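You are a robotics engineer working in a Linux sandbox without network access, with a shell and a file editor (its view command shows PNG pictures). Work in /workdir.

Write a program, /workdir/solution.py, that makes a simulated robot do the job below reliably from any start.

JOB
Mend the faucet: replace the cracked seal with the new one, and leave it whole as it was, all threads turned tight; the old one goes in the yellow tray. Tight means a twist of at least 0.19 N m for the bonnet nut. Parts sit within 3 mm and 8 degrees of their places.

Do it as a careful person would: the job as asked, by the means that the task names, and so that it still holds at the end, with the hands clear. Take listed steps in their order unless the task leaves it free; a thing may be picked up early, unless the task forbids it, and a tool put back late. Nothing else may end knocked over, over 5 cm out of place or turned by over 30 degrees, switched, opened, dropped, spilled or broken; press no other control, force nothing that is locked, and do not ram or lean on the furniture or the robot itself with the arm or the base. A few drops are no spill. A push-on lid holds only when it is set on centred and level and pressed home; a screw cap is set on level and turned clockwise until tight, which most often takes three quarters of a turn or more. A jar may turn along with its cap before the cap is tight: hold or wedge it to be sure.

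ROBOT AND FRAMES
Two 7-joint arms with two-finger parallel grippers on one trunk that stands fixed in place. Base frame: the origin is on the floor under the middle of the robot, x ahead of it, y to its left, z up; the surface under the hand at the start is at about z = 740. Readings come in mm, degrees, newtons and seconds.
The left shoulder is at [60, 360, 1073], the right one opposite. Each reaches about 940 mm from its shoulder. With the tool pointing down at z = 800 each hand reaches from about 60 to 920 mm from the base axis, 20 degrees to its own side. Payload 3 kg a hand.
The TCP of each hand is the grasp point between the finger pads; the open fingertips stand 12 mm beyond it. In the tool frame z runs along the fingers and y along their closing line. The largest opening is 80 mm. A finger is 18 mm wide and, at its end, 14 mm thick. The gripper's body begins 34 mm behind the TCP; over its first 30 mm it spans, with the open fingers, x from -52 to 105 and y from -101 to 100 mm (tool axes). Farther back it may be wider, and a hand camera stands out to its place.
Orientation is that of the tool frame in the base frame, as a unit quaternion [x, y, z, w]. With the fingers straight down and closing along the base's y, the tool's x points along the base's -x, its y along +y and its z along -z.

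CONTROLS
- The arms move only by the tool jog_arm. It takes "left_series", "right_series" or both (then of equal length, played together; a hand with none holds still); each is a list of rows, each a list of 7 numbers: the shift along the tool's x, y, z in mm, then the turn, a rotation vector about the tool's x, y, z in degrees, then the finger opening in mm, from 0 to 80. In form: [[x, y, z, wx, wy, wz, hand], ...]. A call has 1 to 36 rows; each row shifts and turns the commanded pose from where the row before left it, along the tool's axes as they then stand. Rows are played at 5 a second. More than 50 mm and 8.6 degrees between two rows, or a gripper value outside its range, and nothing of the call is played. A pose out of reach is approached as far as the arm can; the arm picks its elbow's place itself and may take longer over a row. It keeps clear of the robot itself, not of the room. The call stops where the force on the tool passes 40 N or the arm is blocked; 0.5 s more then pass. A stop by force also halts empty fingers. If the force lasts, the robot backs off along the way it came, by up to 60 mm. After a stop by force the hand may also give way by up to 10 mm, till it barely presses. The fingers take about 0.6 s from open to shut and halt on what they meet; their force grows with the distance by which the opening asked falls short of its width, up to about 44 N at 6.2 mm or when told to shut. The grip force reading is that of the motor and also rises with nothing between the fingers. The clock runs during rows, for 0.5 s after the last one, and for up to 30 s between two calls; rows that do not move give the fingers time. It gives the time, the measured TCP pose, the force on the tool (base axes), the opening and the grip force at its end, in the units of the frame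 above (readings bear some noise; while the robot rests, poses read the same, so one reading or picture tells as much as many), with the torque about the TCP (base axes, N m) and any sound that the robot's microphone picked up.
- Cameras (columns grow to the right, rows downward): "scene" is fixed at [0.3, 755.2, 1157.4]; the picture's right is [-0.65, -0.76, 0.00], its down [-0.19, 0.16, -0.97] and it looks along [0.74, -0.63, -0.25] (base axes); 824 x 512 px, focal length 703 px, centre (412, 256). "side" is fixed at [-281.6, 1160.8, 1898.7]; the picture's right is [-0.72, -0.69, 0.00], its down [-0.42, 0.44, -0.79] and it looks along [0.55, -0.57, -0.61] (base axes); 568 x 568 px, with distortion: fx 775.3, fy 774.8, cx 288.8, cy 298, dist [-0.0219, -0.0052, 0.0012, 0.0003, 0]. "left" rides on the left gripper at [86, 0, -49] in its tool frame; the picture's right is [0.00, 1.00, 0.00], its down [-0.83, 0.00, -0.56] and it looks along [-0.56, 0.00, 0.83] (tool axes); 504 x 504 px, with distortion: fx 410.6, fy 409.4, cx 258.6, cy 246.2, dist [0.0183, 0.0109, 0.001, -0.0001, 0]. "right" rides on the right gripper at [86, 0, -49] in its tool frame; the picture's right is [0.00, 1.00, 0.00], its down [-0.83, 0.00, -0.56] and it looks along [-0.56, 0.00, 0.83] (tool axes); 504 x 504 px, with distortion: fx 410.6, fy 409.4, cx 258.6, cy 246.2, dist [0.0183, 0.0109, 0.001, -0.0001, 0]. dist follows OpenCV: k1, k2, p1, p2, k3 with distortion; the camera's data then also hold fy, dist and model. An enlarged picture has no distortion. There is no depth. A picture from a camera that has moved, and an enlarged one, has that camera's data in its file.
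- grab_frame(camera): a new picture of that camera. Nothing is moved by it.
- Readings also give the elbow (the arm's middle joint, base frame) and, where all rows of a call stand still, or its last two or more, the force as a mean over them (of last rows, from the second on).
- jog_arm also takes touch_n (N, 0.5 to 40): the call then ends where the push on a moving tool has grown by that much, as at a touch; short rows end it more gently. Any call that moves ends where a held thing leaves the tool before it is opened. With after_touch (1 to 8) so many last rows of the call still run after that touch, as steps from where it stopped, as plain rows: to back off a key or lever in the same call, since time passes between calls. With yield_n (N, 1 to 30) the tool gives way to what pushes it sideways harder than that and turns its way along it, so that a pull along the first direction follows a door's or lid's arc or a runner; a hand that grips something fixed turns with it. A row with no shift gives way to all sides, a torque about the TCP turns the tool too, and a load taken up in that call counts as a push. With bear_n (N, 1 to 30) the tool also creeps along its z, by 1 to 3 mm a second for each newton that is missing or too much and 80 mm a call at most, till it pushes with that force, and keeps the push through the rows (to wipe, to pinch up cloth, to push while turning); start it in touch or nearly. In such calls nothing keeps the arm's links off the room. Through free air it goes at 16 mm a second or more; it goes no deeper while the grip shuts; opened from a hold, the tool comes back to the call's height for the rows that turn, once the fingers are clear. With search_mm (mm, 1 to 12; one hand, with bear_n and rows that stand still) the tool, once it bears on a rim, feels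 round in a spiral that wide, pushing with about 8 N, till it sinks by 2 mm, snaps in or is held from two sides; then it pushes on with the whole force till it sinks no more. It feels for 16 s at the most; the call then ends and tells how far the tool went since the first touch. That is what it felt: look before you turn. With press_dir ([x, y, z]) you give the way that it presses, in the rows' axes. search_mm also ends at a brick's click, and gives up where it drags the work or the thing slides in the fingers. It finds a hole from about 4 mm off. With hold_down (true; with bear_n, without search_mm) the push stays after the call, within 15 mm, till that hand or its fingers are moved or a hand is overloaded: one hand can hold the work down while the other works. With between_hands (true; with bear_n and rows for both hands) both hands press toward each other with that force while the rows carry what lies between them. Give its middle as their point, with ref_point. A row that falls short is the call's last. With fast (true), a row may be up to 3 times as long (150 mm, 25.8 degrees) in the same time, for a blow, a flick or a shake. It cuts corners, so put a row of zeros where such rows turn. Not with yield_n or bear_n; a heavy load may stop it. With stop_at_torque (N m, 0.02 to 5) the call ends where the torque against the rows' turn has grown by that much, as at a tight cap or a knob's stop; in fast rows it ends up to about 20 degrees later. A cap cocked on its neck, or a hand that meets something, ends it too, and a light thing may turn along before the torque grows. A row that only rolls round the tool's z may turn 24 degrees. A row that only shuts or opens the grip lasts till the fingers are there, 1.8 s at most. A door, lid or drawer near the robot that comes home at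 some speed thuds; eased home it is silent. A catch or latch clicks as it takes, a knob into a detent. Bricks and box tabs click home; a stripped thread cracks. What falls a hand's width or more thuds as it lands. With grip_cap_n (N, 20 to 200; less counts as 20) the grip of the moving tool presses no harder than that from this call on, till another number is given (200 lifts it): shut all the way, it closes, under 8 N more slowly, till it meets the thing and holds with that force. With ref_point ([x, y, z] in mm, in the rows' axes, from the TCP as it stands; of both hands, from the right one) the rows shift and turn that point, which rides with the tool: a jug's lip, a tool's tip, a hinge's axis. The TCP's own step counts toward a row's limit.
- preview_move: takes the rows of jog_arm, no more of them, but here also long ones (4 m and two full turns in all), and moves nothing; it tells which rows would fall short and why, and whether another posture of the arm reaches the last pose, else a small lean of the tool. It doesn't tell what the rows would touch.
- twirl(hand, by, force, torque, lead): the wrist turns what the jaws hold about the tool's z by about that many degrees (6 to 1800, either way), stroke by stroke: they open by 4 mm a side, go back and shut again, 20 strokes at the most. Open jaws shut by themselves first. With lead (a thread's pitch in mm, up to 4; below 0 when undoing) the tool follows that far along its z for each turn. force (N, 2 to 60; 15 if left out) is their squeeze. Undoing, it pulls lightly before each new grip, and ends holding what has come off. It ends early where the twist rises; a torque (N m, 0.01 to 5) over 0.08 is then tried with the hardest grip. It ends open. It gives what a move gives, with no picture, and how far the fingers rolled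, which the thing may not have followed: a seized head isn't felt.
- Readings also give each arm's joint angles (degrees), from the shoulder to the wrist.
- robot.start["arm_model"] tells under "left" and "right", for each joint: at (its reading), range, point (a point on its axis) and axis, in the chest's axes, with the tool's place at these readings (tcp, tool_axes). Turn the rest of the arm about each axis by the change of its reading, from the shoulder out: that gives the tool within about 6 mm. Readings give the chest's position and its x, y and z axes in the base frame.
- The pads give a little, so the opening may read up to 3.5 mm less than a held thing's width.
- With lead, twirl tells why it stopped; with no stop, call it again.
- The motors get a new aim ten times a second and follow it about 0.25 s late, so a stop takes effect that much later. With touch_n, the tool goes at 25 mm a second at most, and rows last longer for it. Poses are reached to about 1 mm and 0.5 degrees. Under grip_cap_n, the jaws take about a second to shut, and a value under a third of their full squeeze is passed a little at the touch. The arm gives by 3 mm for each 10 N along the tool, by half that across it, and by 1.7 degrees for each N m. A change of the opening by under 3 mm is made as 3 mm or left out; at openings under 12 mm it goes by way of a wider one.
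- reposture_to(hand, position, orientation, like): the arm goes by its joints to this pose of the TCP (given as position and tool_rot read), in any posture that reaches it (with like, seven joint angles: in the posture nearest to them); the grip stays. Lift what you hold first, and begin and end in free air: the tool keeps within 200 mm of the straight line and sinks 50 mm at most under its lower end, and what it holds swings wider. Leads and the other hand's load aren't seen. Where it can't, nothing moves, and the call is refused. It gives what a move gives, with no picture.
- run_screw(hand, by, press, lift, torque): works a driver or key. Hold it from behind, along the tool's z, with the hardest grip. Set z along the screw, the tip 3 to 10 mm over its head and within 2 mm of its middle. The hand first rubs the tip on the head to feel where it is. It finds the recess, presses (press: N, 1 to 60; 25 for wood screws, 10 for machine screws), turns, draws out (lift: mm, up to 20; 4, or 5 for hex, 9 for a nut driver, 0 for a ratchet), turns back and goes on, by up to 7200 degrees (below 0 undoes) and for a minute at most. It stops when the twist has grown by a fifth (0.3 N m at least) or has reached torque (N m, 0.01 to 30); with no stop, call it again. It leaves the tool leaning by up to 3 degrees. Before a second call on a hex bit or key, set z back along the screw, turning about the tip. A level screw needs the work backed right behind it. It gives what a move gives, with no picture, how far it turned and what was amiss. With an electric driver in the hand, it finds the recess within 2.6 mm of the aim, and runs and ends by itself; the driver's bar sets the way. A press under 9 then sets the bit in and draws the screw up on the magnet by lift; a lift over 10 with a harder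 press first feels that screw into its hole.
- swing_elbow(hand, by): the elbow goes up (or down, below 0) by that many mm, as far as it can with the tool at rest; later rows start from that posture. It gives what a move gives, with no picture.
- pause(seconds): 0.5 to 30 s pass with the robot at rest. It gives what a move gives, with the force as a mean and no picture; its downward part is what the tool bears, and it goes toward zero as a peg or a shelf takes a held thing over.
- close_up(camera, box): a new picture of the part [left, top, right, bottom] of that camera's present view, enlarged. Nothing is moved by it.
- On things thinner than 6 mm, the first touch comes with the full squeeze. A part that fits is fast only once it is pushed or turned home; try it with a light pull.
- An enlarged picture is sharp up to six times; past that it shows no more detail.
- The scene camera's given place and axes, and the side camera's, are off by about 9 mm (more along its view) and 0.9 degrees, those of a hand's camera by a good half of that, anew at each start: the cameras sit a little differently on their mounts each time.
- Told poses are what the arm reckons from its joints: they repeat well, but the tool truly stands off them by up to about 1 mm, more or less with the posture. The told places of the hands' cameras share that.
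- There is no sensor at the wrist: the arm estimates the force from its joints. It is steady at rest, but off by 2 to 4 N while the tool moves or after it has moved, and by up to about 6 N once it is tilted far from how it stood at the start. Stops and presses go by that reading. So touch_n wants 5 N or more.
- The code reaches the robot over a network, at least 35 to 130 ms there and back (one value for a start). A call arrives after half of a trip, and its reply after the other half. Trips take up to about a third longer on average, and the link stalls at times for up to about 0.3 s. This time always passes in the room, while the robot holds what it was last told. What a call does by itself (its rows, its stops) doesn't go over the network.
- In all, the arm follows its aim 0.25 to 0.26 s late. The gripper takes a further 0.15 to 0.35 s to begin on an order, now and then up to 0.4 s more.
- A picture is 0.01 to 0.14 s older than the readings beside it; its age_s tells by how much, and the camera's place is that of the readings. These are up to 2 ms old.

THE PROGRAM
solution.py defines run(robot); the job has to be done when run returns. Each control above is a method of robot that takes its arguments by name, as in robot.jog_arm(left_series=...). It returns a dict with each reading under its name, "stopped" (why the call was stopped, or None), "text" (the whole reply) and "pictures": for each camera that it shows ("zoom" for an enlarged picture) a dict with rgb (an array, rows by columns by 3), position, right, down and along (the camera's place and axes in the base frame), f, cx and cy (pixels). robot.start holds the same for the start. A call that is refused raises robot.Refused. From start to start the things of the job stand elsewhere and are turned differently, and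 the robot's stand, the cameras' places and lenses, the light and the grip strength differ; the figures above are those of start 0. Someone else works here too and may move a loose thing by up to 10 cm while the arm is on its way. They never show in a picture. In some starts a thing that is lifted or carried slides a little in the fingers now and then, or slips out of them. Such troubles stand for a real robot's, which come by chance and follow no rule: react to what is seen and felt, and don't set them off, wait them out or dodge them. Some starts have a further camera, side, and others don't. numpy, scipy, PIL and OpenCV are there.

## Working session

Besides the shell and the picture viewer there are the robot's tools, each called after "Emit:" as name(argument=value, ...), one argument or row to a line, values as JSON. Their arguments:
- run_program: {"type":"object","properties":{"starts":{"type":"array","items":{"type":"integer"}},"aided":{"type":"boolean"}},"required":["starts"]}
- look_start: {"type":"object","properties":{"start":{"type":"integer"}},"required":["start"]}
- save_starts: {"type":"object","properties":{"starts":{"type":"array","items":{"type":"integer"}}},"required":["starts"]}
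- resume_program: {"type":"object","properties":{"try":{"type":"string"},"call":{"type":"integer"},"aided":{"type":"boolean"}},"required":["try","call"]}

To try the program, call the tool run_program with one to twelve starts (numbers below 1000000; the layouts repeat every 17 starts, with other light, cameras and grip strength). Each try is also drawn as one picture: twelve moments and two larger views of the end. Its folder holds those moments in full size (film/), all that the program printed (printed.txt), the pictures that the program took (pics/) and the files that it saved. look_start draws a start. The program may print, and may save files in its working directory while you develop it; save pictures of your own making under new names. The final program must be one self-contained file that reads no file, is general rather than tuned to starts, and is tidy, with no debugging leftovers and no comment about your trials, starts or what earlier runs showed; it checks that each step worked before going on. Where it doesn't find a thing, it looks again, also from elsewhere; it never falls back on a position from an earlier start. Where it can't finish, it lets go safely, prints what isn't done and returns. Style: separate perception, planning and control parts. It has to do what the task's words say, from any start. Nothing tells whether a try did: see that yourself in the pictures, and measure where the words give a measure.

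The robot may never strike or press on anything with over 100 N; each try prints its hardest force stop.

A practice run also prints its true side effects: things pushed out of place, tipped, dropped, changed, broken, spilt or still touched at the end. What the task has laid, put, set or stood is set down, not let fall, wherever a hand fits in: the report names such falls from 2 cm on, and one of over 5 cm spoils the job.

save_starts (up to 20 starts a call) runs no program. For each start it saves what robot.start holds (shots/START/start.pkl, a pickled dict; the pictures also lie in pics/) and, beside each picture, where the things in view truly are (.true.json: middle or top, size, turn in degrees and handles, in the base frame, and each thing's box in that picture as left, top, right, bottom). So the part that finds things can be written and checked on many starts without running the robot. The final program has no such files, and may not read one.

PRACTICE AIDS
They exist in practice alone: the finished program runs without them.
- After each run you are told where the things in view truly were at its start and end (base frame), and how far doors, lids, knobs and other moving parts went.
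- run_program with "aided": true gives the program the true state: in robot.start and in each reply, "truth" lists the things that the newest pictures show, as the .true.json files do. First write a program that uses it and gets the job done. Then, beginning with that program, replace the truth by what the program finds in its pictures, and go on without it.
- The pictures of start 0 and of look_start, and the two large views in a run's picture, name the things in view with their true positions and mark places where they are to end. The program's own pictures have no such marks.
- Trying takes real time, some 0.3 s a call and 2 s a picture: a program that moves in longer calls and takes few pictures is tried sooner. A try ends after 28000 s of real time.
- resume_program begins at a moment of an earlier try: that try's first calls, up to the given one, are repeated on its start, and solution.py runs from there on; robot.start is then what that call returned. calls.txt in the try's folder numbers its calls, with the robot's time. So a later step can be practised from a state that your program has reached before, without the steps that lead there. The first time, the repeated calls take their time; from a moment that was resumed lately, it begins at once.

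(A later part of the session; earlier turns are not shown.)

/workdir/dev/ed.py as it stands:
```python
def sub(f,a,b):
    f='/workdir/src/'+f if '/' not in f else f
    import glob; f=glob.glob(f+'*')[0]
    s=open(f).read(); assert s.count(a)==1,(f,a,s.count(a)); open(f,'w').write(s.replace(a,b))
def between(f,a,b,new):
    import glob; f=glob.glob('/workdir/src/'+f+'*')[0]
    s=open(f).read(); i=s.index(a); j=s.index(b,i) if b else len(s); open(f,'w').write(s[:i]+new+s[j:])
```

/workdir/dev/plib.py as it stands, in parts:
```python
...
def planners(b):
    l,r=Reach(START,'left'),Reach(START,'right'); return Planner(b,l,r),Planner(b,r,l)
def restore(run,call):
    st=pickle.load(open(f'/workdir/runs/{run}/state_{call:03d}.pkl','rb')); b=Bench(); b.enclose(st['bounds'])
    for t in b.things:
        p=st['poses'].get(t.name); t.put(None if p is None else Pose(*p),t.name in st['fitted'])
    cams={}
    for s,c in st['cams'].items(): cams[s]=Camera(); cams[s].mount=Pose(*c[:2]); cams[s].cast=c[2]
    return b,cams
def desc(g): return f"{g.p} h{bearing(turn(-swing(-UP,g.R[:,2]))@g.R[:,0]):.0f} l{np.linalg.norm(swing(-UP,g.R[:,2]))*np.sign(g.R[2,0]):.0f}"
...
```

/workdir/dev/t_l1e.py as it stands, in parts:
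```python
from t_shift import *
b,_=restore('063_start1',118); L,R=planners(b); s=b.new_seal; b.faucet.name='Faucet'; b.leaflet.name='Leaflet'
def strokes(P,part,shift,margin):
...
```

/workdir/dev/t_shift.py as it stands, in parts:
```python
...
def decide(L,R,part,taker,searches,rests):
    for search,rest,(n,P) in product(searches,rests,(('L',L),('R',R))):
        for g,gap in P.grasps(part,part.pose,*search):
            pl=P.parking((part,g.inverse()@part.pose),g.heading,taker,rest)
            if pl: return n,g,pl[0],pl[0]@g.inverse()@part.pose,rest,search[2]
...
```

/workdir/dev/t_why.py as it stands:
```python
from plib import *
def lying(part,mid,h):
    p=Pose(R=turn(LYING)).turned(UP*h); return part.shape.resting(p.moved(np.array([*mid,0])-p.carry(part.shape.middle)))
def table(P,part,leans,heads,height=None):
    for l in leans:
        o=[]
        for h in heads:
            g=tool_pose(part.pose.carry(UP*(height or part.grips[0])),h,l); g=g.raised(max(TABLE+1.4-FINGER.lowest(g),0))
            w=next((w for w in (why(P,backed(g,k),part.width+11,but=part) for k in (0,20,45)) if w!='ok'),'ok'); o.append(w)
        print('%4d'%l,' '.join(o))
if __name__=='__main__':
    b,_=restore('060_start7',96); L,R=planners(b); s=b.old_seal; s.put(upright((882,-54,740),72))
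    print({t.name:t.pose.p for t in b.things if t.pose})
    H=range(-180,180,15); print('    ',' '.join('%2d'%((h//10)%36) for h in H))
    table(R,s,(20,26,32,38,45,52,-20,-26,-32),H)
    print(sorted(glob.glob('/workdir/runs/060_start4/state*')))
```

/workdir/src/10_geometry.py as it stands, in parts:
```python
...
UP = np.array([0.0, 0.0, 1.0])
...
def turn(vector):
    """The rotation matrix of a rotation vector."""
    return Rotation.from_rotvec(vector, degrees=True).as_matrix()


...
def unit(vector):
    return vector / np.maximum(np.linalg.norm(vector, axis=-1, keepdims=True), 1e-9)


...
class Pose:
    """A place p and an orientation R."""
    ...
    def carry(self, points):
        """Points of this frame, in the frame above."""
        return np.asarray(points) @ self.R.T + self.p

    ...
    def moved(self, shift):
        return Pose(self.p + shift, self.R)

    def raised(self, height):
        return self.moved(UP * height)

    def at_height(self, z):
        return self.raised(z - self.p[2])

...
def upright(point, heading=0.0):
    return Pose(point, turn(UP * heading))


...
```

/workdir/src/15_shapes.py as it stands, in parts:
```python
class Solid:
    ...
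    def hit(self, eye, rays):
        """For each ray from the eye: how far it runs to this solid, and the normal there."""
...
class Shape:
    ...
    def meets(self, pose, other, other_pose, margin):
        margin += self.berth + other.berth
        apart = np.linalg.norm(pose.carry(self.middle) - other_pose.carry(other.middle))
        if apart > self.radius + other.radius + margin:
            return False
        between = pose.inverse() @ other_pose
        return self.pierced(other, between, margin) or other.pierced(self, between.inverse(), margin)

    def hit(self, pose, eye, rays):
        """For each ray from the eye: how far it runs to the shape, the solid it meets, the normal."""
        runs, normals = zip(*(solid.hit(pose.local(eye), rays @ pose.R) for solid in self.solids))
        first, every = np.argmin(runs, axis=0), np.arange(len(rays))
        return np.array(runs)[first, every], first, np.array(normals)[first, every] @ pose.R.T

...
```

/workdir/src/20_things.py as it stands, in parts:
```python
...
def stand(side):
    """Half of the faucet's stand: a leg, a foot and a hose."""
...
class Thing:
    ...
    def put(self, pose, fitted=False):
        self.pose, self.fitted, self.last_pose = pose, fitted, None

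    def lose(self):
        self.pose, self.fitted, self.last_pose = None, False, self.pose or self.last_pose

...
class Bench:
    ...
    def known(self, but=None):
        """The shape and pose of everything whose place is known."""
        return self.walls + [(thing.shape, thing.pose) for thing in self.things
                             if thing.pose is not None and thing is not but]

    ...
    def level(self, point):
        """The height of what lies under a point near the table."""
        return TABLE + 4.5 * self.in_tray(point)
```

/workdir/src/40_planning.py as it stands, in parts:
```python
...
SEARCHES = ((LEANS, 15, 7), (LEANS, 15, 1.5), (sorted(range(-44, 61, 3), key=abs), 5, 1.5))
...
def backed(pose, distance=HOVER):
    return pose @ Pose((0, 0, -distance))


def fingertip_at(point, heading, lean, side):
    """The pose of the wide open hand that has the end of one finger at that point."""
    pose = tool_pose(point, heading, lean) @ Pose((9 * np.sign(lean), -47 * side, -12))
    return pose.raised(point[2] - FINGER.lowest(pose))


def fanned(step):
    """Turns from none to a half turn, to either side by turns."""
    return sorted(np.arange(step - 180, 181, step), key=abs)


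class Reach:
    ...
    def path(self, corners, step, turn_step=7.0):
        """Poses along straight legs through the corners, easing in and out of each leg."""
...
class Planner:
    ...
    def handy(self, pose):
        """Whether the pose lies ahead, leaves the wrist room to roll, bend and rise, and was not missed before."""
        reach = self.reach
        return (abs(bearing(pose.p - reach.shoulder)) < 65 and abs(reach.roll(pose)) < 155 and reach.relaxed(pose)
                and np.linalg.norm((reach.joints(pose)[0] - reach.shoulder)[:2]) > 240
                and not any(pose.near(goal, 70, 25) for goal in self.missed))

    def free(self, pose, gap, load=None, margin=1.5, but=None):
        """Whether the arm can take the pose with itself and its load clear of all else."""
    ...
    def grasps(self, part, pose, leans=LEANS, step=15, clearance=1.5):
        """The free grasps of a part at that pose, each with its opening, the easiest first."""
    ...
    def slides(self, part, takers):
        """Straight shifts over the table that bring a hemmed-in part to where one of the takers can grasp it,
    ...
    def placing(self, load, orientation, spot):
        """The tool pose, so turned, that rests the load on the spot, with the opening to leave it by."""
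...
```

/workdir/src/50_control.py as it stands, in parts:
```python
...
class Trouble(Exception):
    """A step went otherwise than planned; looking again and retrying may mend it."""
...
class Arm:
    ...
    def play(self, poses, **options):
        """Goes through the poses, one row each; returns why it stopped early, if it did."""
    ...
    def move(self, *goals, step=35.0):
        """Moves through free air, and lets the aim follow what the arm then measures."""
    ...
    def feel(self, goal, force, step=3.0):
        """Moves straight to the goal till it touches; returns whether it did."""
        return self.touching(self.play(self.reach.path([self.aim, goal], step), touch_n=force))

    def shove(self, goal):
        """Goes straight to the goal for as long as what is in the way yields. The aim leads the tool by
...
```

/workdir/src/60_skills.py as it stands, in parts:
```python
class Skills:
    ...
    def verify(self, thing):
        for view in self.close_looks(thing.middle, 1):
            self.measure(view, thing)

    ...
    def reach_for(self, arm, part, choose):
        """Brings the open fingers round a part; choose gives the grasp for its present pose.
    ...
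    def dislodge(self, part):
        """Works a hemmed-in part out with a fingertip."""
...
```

```bash
cd /workdir/dev; python3 - <<'EOF'
from ed import *
between('40_','    def slides(self, part, takers):','    def placing(self','''    def slides(self, part, takers):
        """Straight shifts over the table that bring a hemmed-in part to where one of the takers can grasp it,
        or at least away from the faucet's stand."""
        def open_way(shift):
            poses = (part.pose.moved(unit(shift) * run) for run in np.linspace(8, np.linalg.norm(shift), 8))
            return not any(part.shape.meets(pose, *other, -1) for pose in poses for other in self.bench.known(but=part))

        def helps(shift):
            poses = (part.pose.moved(shift - unit(shift) * short) for short in (0, 4))
            return all(any(any(taker.grasps(part, pose, range(-30, 56, 5), 10)) for taker in takers) for pose in poses)

        faucet = self.bench.faucet.pose
        shifts = (turn(UP * way) @ faucet.R[:, 0] * run for run, way in product((25, 40, 55, 75, 110), fanned(15)))
        away = (part.middle - faucet.p) * (1, 1, 0)
        return [*islice(filter(helps, filter(open_way, shifts)), 6),
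                *filter(open_way, [unit(away) * 42] if np.linalg.norm(away) < 140 else [])]

    def stroke(self, part, shift, dip):
        """A stroke of one fingertip that shifts a part, from behind it or, with a dip, pressing on its top:
        the tool's first pose, the opening, and its last pose."""
        ahead, above = unit(shift), part.pose.carry(UP * part.shape.high[2] / 2) + UP * 100
        top = above - UP * (part.shape.hit(part.pose, above, -UP[None])[0][0] - dip)
        rear = ((part.pose.carry(part.shape.corners) - top) @ ahead).min()
        behind = Pose(top + ahead * (rear - 12)).at_height(self.bench.level(top) + 2).p
        for lean, offset, heading, side in product((0, 15, -15, 28, 42), (0, 11, 19) if dip else [0], fanned(10), (1, -1)):
            point = top + ahead * offset * (0.6 if lean else 1) if dip else behind
            first = fingertip_at(point, heading, lean, side)
            for more in (0, 12, 25, 35, -25) if self.handy(first) and self.free(first, 80, margin=0.5) else ():
                last = fingertip_at(point + shift + ahead * (8 if dip else 3), heading, lean + more, side)
                way = [backed(last), backed(first), *self.reach.path([last.raised(-dip), first.raised(-dip)], 12)]
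                if self.handy(last) and all(self.free(pose, 80, margin=0.5, but=part) for pose in way):
                    return first, 80, last
        return None

''')
between('60_','    def dislodge(self, part):','    def shift(self','''    def dislodge(self, part):
        """Works a hemmed-in part out with a fingertip; a push is surer than a drag."""
        shifts = [] if part.fitted else self.left.plan.slides(part, [arm.plan for arm in self.arms])
        for dip, shift, arm in product((0, 3), shifts, self.arms):
            if arm.plan.stroke(part, shift, dip):
                first, _, last = self.reach_for(arm, part, lambda: arm.plan.stroke(part, shift, dip))
                if dip:
                    arm.feel(first.raised(-10), 5, step=1.5)
                    arm.play([arm.pose.raised(-dip - 0.5)] * 2)
                arm.shove(last.raised(arm.aim.p[2] - first.p[2]))
                part.pose = part.pose.moved(shift - unit(shift) * np.linalg.norm(last.p - arm.pose.p))
                arm.move(backed(arm.pose), step=12)
                return self.verify(part)
        part.lose()
        raise Trouble(f"neither hand can get at the {part.name}")

''')
EOF
cat > t_l1.py <<'EOF'
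from t_shift import *
b,_=restore('063_start1',118); L,R=planners(b); s=b.new_seal
for x,y in eval(sys.argv[1]):
    s.put(upright((x,y,740),62)); t=time.time(); print('==',x,y)
    for k in range(4):
        d=decide(L,R,s,L,SEARCHES,s.rests[:1])
        if d: print('  grasp',d[0],desc(d[1]),d[5],round(time.time()-t)); break
        r=next(((sh,n,r,dip) for dip,sh,(n,P) in product((0,3),L.slides(s,[L,R]),(('L',L),('R',R))) for r in [P.stroke(s,sh,dip)] if r),None)
        if not r: print('  STUCK',s.pose.p); break
        print('  ',r[0],r[1],desc(r[2][0]),desc(r[2][2]),r[3],round(time.time()-t),flush=True); s.put(s.pose.moved(r[0]))
EOF
python3 t_l1.py '((757,20),(756,18.5),(759,19.4),(755.5,19))' > /tmp/r1.txt & python3 t_l1.py '((758,21),(756,20.5),(762,19),(758,18))' > /tmp/r2.txt; wait; cat /tmp/r1.txt /tmp/r2.txt
```

```text
== 757 20
   [42.   0.3  0. ] L [736.1 -26.5 754. ] h10 l0 [787.3 -25.1 755.6] h10 l12 0 9
   [ 38.7 -10.3   0. ] R [771.  -19.2 754. ] h0 l0 [815.6 -30.3 756.7] h0 l25 0 28
  grasp R [837.6  10.  756.3] h70 l43 1.5 31
== 756 18.5
   [42.  -0.4  0. ] R [727.  -28.2 754. ] h180 l0 [772.  -28.7 754. ] h180 l0 0 10
   [40.   0.1  0. ] R [768.9 -29.  754. ] h0 l0 [815.  -28.9 756.7] h0 l25 0 30
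  grasp R [838.   18.1 756.2] h70 l46 1.5 33
== 759 19.4
   [42.  0.  0.] L [738.1 -26.9 754. ] h10 l0 [789.3 -25.8 755.6] h10 l12 0 11
   [40.   0.1  0. ] R [772.  -27.6 754. ] h0 l0 [815.4 -27.6 757. ] h0 l35 0 32
  grasp R [841.   19.5 756.2] h65 l46 1.5 36
== 755.5 19
   [42.  -0.2  0. ] R [726.5 -27.9 754. ] h180 l0 [771.5 -28.1 754. ] h180 l0 0 11
   [40.   0.1  0. ] R [768.4 -28.2 754. ] h0 l0 [814.5 -28.2 756.7] h0 l25 0 31
  grasp R [837.5  18.9 756.3] h70 l43 1.5 35
== 758 21
   [42.   0.8  0. ] L [737.1 -25.8 754. ] h10 l0 [788.3 -23.9 755.6] h10 l12 0 10
   [ 38.7 -10.3   0. ] R [772.  -17.8 754. ] h0 l0 [816.6 -28.8 756.7] h0 l25 0 32
  grasp R [838.6  11.5 756.3] h70 l43 1.5 35
== 756 20.5
   [42.   0.5  0. ] R [727.  -26.9 754. ] h180 l0 [771.9 -26.3 754. ] h180 l0 0 10
   [ 38.7 -10.3   0. ] R [770.  -18.5 754. ] h0 l0 [814.6 -29.6 756.7] h0 l25 0 28
  grasp R [836.6  10.7 756.2] h60 l45 1.5 29
== 762 19
   [75.   0.1  0. ] R [733. -28. 754.] h0 l0 [814.  -27.9 756.7] h0 l25 0 12
  grasp R [837.   19.1 756.3] h70 l43 1.5 16
== 758 18
   [75.   0.1  0. ] R [729. -29. 754.] h0 l0 [813.3 -28.9 755.6] h0 l12 0 13
  grasp R [833.   18.1 756.3] h70 l43 1.5 17
```

```bash
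cd /workdir; ls; ls dev src; cat dev/build.sh; wc -l src/*.py; cat src/*.py | awk 'length>120'
```

```text
__pycache__
dev
pics
runs
shots
solution.py
src
start0
v
vw.py
dev:
armat.py
build.sh
data.py
dims.json
dims.py
ed.py
hk.sh
hooktest.py
joint.py
last.sh
lib.py
mk.sh
mounts.pkl
mounts36.pkl
ortho.py
plib.py
pr.sh
resume.sh
spy.py
stats_task.py
stress.py
sum.sh
t_arm.py
t_bend.py
t_cal.py
t_cal2.py
t_cls.py
t_col.py
t_col2.py
t_cov.py
t_drag.py
t_elbow.py
t_grid.py
t_h.py
t_h2.py
t_h3.py
t_id.py
t_l.py
t_l1.py
t_l1b.py
t_l1c.py
t_l1d.py
t_l1e.py
t_leaf.py
t_leaf2.py
t_leaf3.py
t_leaf4.py
t_p.py
t_p2.py
t_p3.py
t_p4.py
t_p5.py
t_p6.py
t_p7.py
t_p8.py
t_p9.py
t_ready.py
t_s.py
t_search.py
t_shift.py
t_tray.py
t_tray2.py
t_twist.py
t_why.py
vw.py
wrap.py
x.sh
x_drag.py
x_drag2.py
x_hose.py
x_l1.py
x_search.py
x_tip.py
x_wiggle.py
xlib.py

src:
10_geometry.py
15_shapes.py
20_things.py
30_perception.py
40_planning.py
50_control.py
60_skills.py
70_job.py
#!/bin/bash
# build.sh [dev|final] [extra file]
cd /workdir
if [ "$1" = final ]; then cat src/*.py > solution.py; else cat src/*.py dev/wrap.py $2 > solution.py; fi
python3 -m py_compile solution.py && wc -l solution.py
  105 src/10_geometry.py
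  105 src/15_shapes.py
  236 src/20_things.py
  341 src/30_perception.py
  315 src/40_planning.py
  145 src/50_control.py
  270 src/60_skills.py
  242 src/70_job.py
 1759 total
        for lean, offset, heading, side in product((0, 15, -15, 28, 42), (0, 11, 19) if dip else [0], fanned(10), (1, -1)):
```

```bash
cd /workdir; cat src/10_geometry.py src/15_shapes.py src/20_things.py
```

```text
"""Mends the faucet: takes it apart, lays the cracked seal in the tray, and builds it up again on the new seal.

Perception fits models of the things to the hand cameras' pictures. Planning picks viewpoints, grasps, places
and ways that keep clear of all that was seen. Control moves the arms, and the job checks every step by sight
or by feel, and tries it again from what it then finds if it went wrong.
"""
from contextlib import suppress
from functools import cache
from itertools import chain, cycle, islice, product

import cv2
import numpy as np
from scipy.optimize import least_squares
from scipy.spatial import ConvexHull
from scipy.spatial.transform import Rotation

# ------------------------------------------------------------------ geometry
# Lengths are in mm, angles in degrees, forces in N; places are in the base frame.

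TABLE = 740.0
UP = np.array([0.0, 0.0, 1.0])
FLIP = np.diag([1.0, -1.0, -1.0])


def turn(vector):
    """The rotation matrix of a rotation vector."""
    return Rotation.from_rotvec(vector, degrees=True).as_matrix()


def turn_vector(matrix):
    return Rotation.from_matrix(matrix).as_rotvec(degrees=True)


def unit(vector):
    return vector / np.maximum(np.linalg.norm(vector, axis=-1, keepdims=True), 1e-9)


def wrap(angle, period=360.0):
    return (angle + period / 2) % period - period / 2


def bearing(vector):
    return np.degrees(np.arctan2(vector[1], vector[0]))


def swing(a, b):
    """The shortest turn that takes the unit vector a to b, as a rotation vector."""
    axis = np.cross(a, b)
    return unit(axis) * np.degrees(np.arctan2(np.linalg.norm(axis), a @ b))


class Pose:
    """A place p and an orientation R."""

    def __init__(self, p=(0, 0, 0), R=np.eye(3)):
        self.p, self.R = np.array(p, float), np.array(R, float)

    def __matmul__(self, other):
        return Pose(self.carry(other.p), self.R @ other.R)

    def inverse(self):
        return Pose(-self.R.T @ self.p, self.R.T)

    def carry(self, points):
        """Points of this frame, in the frame above."""
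        return np.asarray(points) @ self.R.T + self.p

    def local(self, points):
        """Points of the frame above, in this frame."""
        return (np.asarray(points) - self.p) @ self.R

    def moved(self, shift):
        return Pose(self.p + shift, self.R)

    def raised(self, height):
        return self.moved(UP * height)

    def at_height(self, z):
        return self.raised(z - self.p[2])

    def turned(self, vector, pivot=None):
        pivot = self.p if pivot is None else pivot
        R = turn(vector)
        return Pose(pivot + R @ (self.p - pivot), R @ self.R)

    def near(self, other, distance, angle):
        return (np.linalg.norm(self.p - other.p) < distance
                and np.linalg.norm(turn_vector(self.R @ other.R.T)) < angle)

    @property
    def heading(self):
        return bearing(self.R[:, 0])

    @property
    def tilt(self):
        return np.linalg.norm(swing(UP, self.R[:, 2]))


def upright(point, heading=0.0):
    return Pose(point, turn(UP * heading))


def tool_pose(point, heading, lean=0.0):
    """Fingers down, the camera's side toward heading; a lean raises that side."""
    return Pose(point, turn(UP * heading) @ turn([0, -lean, 0]) @ FLIP)


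class Solid:
    """The convex hull of some corners, in one colour."""

    def __init__(self, corners, colour):
        self.corners, self.colour = np.array(corners, float), colour
        self.low, self.high = self.corners.min(0), self.corners.max(0)
        hull = ConvexHull(self.corners)
        self.planes = np.unique(hull.equations.round(5), axis=0)
        marks = []
        for face, neighbours in enumerate(hull.neighbors):
            for k, other in enumerate(neighbours):
                normals = hull.equations[[face, other], :3]
                if other > face and normals[0] @ normals[1] < 0.9999:
                    a, b = self.corners[np.delete(hull.simplices[face], k)]
                    length = np.linalg.norm(b - a)
                    count = int(min(length / 3 + 1, 30)) * (length > 0.3)
                    marks += [(a + (b - a) * (i + 0.5) / count, unit(b - a), *normals) for i in range(count)]
        self.marks = np.array(marks)

    def holds(self, points, margin):
        """Whether any of the points lies in it, or within the margin of it."""
        near = points[((points > self.low - margin) & (points < self.high + margin)).all(1)]
        return len(near) > 0 and (near @ self.planes[:, :3].T + self.planes[:, 3]).max(1).min() < margin

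    def hit(self, eye, rays):
        """For each ray from the eye: how far it runs to this solid, and the normal there."""
        slope = rays @ self.planes[:, :3].T
        run = -(self.planes[:, :3] @ eye + self.planes[:, 3]) / np.where(slope == 0, 1e-12, slope)
        entries = np.where(slope < 0, run, -np.inf)
        entry, leaving = entries.max(1), np.where(slope < 0, np.inf, run).min(1)
        return np.where((entry < leaving) & (entry > 0), entry, np.inf), self.planes[entries.argmax(1), :3]


def rod(a, b, width, colour, end_width=None, sides=32):
    """A round or many-sided bar from a to b; plain numbers are heights on the z axis."""
    a, b = (UP * end if np.isscalar(end) else np.array(end, float) for end in (a, b))
    angles = (np.arange(sides) + 0.5) * 2 * np.pi / sides
    rim = np.c_[np.cos(angles), np.sin(angles), 0 * angles] @ turn(swing(UP, unit(b - a))).T / 2
    return Solid([*(a + rim * width), *(b + rim * (end_width or width))], colour)


def block(xs, ys, zs, colour):
    return Solid([(x, y, z) for x in xs for y in ys for z in zs], colour)


def spot(x, y, z, width, colour=None, sides=24):
    """A mark or the mouth of a hole on a level face."""
    return rod((x, y, z - 0.05), (x, y, z + 0.05), width, colour, sides=sides)


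class Shape:
    """Solids that move as one. berth is the room to leave round them; where their own edges are too
    soft to be seen, those of a hull stand in."""

    def __init__(self, *solids, berth=0.0, hull=None):
        self.solids, self.berth = solids, berth
        self.corners = np.vstack([solid.corners for solid in solids])
        self.marks = np.vstack([solid.marks for solid in ([hull] if hull else solids)])
        self.low, self.high = self.corners.min(0), self.corners.max(0)
        self.middle = (self.low + self.high) / 2
        self.radius = np.linalg.norm(self.corners - self.middle, axis=1).max()

    def placed(self, pose):
        return [Solid(pose.carry(solid.corners), solid.colour) for solid in self.solids]

    def lowest(self, pose):
        return pose.carry(self.corners)[:, 2].min()

    def resting(self, pose, level=TABLE):
        """The pose, raised or lowered till the shape just touches that level."""
        return pose.raised(level - self.lowest(pose))

    def pierced(self, other, pose, margin):
        """Whether an edge of the other shape, at this pose in our frame, comes within the margin."""
        corners = pose.carry(other.corners)
        if (corners.min(0) > self.high + margin).any() or (corners.max(0) < self.low - margin).any():
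            return False
        points = np.vstack([corners, pose.carry(other.marks[::2, 0])])
        points = points[((points > self.low - margin) & (points < self.high + margin)).all(1)]
        return len(points) > 0 and any(solid.holds(points, margin) for solid in self.solids)

    def meets(self, pose, other, other_pose, margin):
        margin += self.berth + other.berth
        apart = np.linalg.norm(pose.carry(self.middle) - other_pose.carry(other.middle))
        if apart > self.radius + other.radius + margin:
            return False
        between = pose.inverse() @ other_pose
        return self.pierced(other, between, margin) or other.pierced(self, between.inverse(), margin)

    def hit(self, pose, eye, rays):
        """For each ray from the eye: how far it runs to the shape, the solid it meets, the normal."""
        runs, normals = zip(*(solid.hit(pose.local(eye), rays @ pose.R) for solid in self.solids))
        first, every = np.argmin(runs, axis=0), np.arange(len(rays))
        return np.array(runs)[first, every], first, np.array(normals)[first, every] @ pose.R.T

    def edges(self, pose, eye):
        """Points on the outline and the creases that face the eye, and their directions."""
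        points, directions, left, right = self.marks.transpose(1, 0, 2)
        sight = unit(pose.local(eye) - points)
        facing = np.array([(left * sight).sum(1), (right * sight).sum(1)])
        crease = (left * right).sum(1) < 0.93
        chosen = np.where(crease, facing.max(0) > 0.1, facing.prod(0) < 0)
        return points[chosen], directions[chosen]


# -------------------------------------------------------------------- things
# Each shape stands on z = 0 with its axis along z; the faucet's spout and lever point along x.

def seal(colour):
    holes = [spot(x, y, z, width) for z in (0, 9.2)
             for x, y, width in ((0, 11, 5.7), (0, -11, 5.7), (8.5, 0, 7.5), (-8.5, 0, 7.5))]
    return Shape(rod(0, 9.2, 34.1, colour), *holes)


def ring(foot):
    return [rod(foot, foot + 8.3, 34.6, "red"), spot(0, 0, foot, 22.3), spot(0, 0, foot + 8.3, 22.3)]


def stand(side):
    """Half of the faucet's stand: a leg, a foot and a hose."""
    tip, cuff = (33 * side, -145, 6.5), (30 * side, -129, 6.5)
    return [block((44.3 * side, 49.5 * side), (-44.7, 44.7), (0, 42), "navy"),
            block((49.5 * side, 76 * side), (-44.7, 44.7), (0, 4.3), "navy"),
            rod((12 * side, -35, 12), cuff, 10, "grey", sides=20),
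            rod(cuff, tip, 13, "red" if side > 0 else "blue", sides=20)]


def tray():
    """A floor and four walls that flare a little, in a hull with round corners."""
    flares = ((0, 3), (24, 0))
    walls = [Solid(upright((0, 0, 0), heading).carry([(far - inward - flare, side * (half - flare - 4), z)
                   for (z, flare), inward, side in product(flares, (0.3, 3), (1, -1))]), "brass")
             for far, half, heading in ((64, 50, 0), (50, 64, 90), (64, 50, 180), (50, 64, 270))]
    hull = Solid([(x * (55 - flare + 9 * np.cos(angle)), y * (41 - flare + 9 * np.sin(angle)), z)
                  for (z, flare), x, y, angle in product(flares, (1, -1), (1, -1), np.linspace(0, np.pi / 2, 6))], None)
    return Shape(block((-59, 59), (-45, 45), (0, 0.5), "brass"), *walls, berth=2.5, hull=hull)


SEAT = Shape(rod(97.6, 116, 39, "brass"), spot(7.7, 0, 116, 6.8), spot(-7.7, 0, 116, 6.8),
             *[rod((0, y, 116), (0, y, 130.5), 5, "brass", sides=20) for y in (11, -11)])
BODY = Shape(block((-44.3, 44.3), (-44.7, 44.7), (37, 42), "navy"), *stand(1), *stand(-1),
             rod(42, 44.3, 62, None), rod(42, 97.6, 55, "chrome"), *SEAT.solids,
             rod((20, 0, 74), (180, 0, 104), 20.3, "chrome", sides=20),
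             rod((178, 0, 68), (178, 0, 108), 22, None, sides=20))
CARTRIDGE = Shape(rod(0, 7.8, 35, None), rod(7.8, 31.4, 35, "grey"), rod(31.4, 40.8, 21.7, "grey"),
                  block((-4.4, 4.4), (-4.4, 4.4), (40.8, 69), "brass"))
RINGED_CARTRIDGE = Shape(*CARTRIDGE.solids, *ring(31.4))
NUT = Shape(rod(0, 63.7, 48.1, "brass", sides=12), rod(63.7, 65, 48.1, "brass", 46.2, sides=12),
            spot(0, 0, 65, 23.8, sides=12), spot(0, 0, 0, 41, sides=12))
SLEEVE = Shape(rod(0, 72.3, 56.1, "chrome"), rod(72.3, 78.4, 56.1, "chrome", 46.1),
               rod(78.4, 80.3, 46.1, "chrome", 21), spot(0, 0, 80.3, 20.5), spot(0, 0, 0, 51))
HANDLE = Shape(rod(0, 20.1, 39.2, "chrome"), rod(20.1, 24.2, 39.2, "chrome", 30.1),
               Solid([(x, y, top - down) for x, top in ((10, 20.9), (91.7, 35.9))
                      for y in (-8, 8) for down in (0, 5.8)], "chrome"),
               spot(0, 5, 24.2, 5.4, "red"), spot(0, -5, 24.2, 5.4, "blue"))
LEAFLET = Shape(Solid([(x + back, y, z) for x, z in ((-96, 0), (52, 265))
                       for y in (-210, 210) for back in (0, 2)], "grey"),
                block((-94, 96), (-210, 210), (0, 2), "grey"), berth=3)

# The gripper in its tool frame; the wrist and the forearm, each along its own axis.
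CAMERA = np.array([86.0, 0.0, -49.0])
FINGER = Shape(block((-9, 9), (0, 14), (-12, 12), None),
               Solid([(x, y, z) for x in (-10, 10) for y, z in ((1, -12), (15, -5), (1, -36), (27, -36))], None))
HAND = Shape(block((-21, 21), (-101, 101), (-105, -34), None), block((-53, -21), (-20, 20), (-105, -55), None),
             Solid([(x, y, z) for x, z in ((105, -56), (91, -35), (69, -50), (90, -78), (20, -115), (20, -85))
                    for y in (-14, 14)], None),
             rod(-105, -260, 90, None, sides=12))
WRIST = Shape(rod(-58, 112, 97, None, sides=16), rod(112, 131, 97, None, 72, sides=16), berth=4)
FOREARM = Shape(rod((85, 0, 0), (60, 0, 220), 84, None, sides=12), rod(190, 390, 120, None, sides=12), berth=15)


def fingers(pose, gap):
    return [(FINGER, pose @ upright((0, side * gap / 2, 0), 90 - side * 90)) for side in (1, -1)]


STANDING, LYING, INVERTED = (0, 0, 0), (0, 90, 0), (180, 0, 0)
PITCH, THREAD_LENGTH = 1.5, 6.3


class Thing:
    """Something in the room: its shape, the colour to find it by, and its pose once that is known.
    rests are the turns that lay it in the ways it may lie; it looks alike every period degrees, and
    spread is the range of headings that it may stand at."""

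    def __init__(self, name, shape, colour, period=360, rests=(STANDING,), spread=360):
        self.name, self.shape, self.colour, self.period, self.rests = name, shape, colour, period, rests
        self.shapes, self.spread = [shape], min(spread, period)
        self.pose, self.fitted, self.last_pose = None, False, None

    @property
    def middle(self):
        return (self.pose or self.last_pose).carry(self.shape.middle)

    def put(self, pose, fitted=False):
        self.pose, self.fitted, self.last_pose = pose, fitted, None

    def lose(self):
        self.pose, self.fitted, self.last_pose = None, False, self.pose or self.last_pose

    def found(self, pose, fitted=False):
        """Of the poses that look like this one, takes that which is nearest to how it stood before."""
        turned = (pose.inverse() @ self.last_pose).heading
        self.put(pose @ upright((0, 0, 0), turned - wrap(turned, self.period)), fitted)

    def postures(self, rest, place, level):
        """The poses in which it may rest in that way, with its middle over that place."""
        tipped = Pose(R=turn(rest))
        spread = self.spread if abs(tipped.R[2, 2]) > 0.9 else 360
        for heading in np.arange(0, spread, 20) - spread // 2:
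            pose = tipped.turned(UP * heading)
            yield self.shape.resting(pose.moved(place - pose.carry(self.shape.middle)), level)

    def upward(self, rest, near):
        """Its own direction that points up in that rest; where it can roll, the one nearest to near."""
        rolls = rest is LYING and self.period < 360
        return unit(near * (1, 1, 0) + (1e-6, 0, 0)) if rolls else turn(rest)[2]

    def settled(self, pose, level):
        """How it comes to rest on that level when it is let go at this pose."""
        now = pose.R[2]
        up = max((self.upward(rest, now) for rest in self.rests), key=lambda up: up @ now)
        return self.shape.resting(pose.turned(swing(pose.R @ up, UP), pose.carry(self.shape.middle)), level)

    def both_ways(self, pose):
        """The pose and, where it lies on its side, that with its ends swapped."""
        return [pose, pose.turned(UP * 180, pose.carry(self.shape.middle))][:1 + (abs(pose.R[2, 2]) < 0.5)]

    def spun(self, pose):
        """The pose turned about its axis in those ways that only small marks tell apart."""
        spins = np.arange(15, self.period, 15) if self.period < 360 and self.shape.radius < 60 else []
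        return [pose @ upright((0, 0, 0), wrap(spin, self.period)) for spin in spins]


class Part(Thing):
    """A part of the faucet. seat is the height of its foot when fitted; it may stop leeway above that
    when it is set on, and it fits alike every key degrees. grips are the heights on it where the fingers
    may take it, the usual one first. It is width wide there; on a soft part they close only to squeeze.
    Set down with a lean of up to rights_itself degrees, it still comes to stand."""

    def __init__(self, *looks, seat, grips, width, squeeze=0.0, key=None, leeway=3, rights_itself=0):
        super().__init__(*looks)
        self.seat, self.grips, self.width, self.squeeze = Pose(UP * seat), grips, width, squeeze
        self.key, self.leeway, self.rights_itself = key or self.period, leeway, rights_itself
        self.opening = min(width + 22, 80)

    def perches(self, seat):
        """The poses in which it may have stopped on its way down to the seat; a soft part may also tip."""
        tips = product((-40, -20, 20, 40), seat.R.T[:2]) if self.squeeze else ()
        return [*(seat.raised(height) for height in (0, 5, 10, 14)),
                *(seat.raised(9).turned(axis * angle, seat.carry(UP * 13)) for angle, axis in tips)]


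class Bench:
    """What is known of the table and of all that stands on it."""

    def __init__(self):
        two_ways, three_ways = (STANDING, LYING), (STANDING, LYING, INVERTED)
        on_edge = [turn_vector(turn((0, 7, 0)) @ turn((angle, 0, 0))) for angle in (90, -90)]
        on_its_back = turn_vector(turn((0, -6, 0)) @ turn(INVERTED))
        self.faucet = Thing("faucet", BODY, "navy")
        self.tray = Thing("tray", tray(), "brass", 180)
        self.leaflet = Thing("leaflet", LEAFLET, "grey", spread=80)
        self.old_seal = Part("cracked seal", seal("brown"), "brown", 180, two_ways,
                             seat=116, grips=[14], width=34, squeeze=31)
        self.new_seal = Part("new seal", seal("blue"), "blue", 180, two_ways,
                             seat=116, grips=[13.5], width=34, squeeze=32, leeway=4)
        self.cartridge = Part("cartridge", RINGED_CARTRIDGE, "brass", 90, two_ways,
                              seat=125, grips=[38, 33, 20], width=35, key=360)
        self.ring = Part("ring", Shape(*ring(0)), "red", 1, two_ways,
                         seat=156.4, grips=[13.5], width=34.6, squeeze=32)
        self.nut = Part("nut", NUT, "brass", 30, three_ways,
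                        seat=104, grips=[59, 47, 32, 18, 6], width=48, leeway=9)
        self.sleeve = Part("sleeve", SLEEVE, "grey", 1, three_ways,
                           seat=98, grips=[75.5, 62, 40, 18, 5], width=56, leeway=9)
        self.handle = Part("handle", HANDLE, "grey", 360, [STANDING, *on_edge, on_its_back],
                           seat=181, grips=[15, 0], width=39, rights_itself=32)
        self.cartridge.shapes.append(CARTRIDGE)
        self.handle.seat = Pose((-0.3, 0, 180.4), turn((0, 4, 0)))
        self.parts = [self.old_seal, self.new_seal, self.cartridge, self.ring, self.nut, self.sleeve, self.handle]
        self.things = [self.faucet, self.tray, self.leaflet, *self.parts]
        self.whole = Thing("faucet", Shape(*BODY.solids, *SLEEVE.placed(self.sleeve.seat),
                                           *HANDLE.placed(self.handle.seat)), "navy")
        self.bounds, self.walls = None, []

    def enclose(self, bounds):
        """Notes the table's bounds; a wall may stand at each of its sides but the robot's."""
        (_, right), (far, left) = self.bounds = bounds
        spans = [((far - 20, far + 300), (right, left)),
                 ((-500, far), (right - 300, right + 10)), ((-500, far), (left - 10, left + 300))]
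        self.walls = [(Shape(block(xs, ys, (TABLE, 2000), "grey"), berth=15), Pose()) for xs, ys in spans]

    def known(self, but=None):
        """The shape and pose of everything whose place is known."""
        return self.walls + [(thing.shape, thing.pose) for thing in self.things
                             if thing.pose is not None and thing is not but]

    def loose_near(self, point, distance):
        """The parts that lie about within that distance of a point."""
        return [part for part in self.parts if part.pose and not part.fitted
                and np.linalg.norm((part.middle - point)[:2]) < distance]

    def part_ring(self, pose, fitted=False):
        """From now on the ring counts by itself, no longer as riding on the cartridge's neck."""
        self.ring.put(pose, fitted)
        self.cartridge.shape, self.cartridge.shapes = CARTRIDGE, [CARTRIDGE]

    def lost(self):
        """The things that have to be found again; the ring is one when the cartridge is first seen without it."""
        for thing in self.things:
            if thing is self.ring and self.cartridge.shape is CARTRIDGE and RINGED_CARTRIDGE in self.cartridge.shapes:
                self.part_ring(self.cartridge.pose)
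                thing.lose()
            if thing.last_pose:
                yield thing

    def seat(self, part):
        return self.faucet.pose @ part.seat

    def seat_is_open(self, part):
        """Whether the parts that go under it are fitted, and none of those that go over it."""
        if part not in self.parts:
            return False
        fitted = [other for other in self.parts if other.fitted]
        if self.cartridge.fitted and self.cartridge.shape is RINGED_CARTRIDGE:
            fitted.append(self.ring)
        return len(fitted) == max(self.parts.index(part) - 1, 0)

    def seated(self, part):
        """Whether the part was seen to be all the way down and square on its seat."""
        off = self.seat(part).inverse() @ part.pose
        askew = wrap(off.heading, part.period) if part.key > 30 else 0
        return part.fitted and np.linalg.norm(off.p) < 2.3 and off.tilt < 5 and abs(askew) < 6

    def in_tray(self, point):
        return self.tray.pose is not None and (np.abs(self.tray.pose.local(point)) < (55, 40, 30)).all()

    def level(self, point):
        """The height of what lies under a point near the table."""
        return TABLE + 4.5 * self.in_tray(point)
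```

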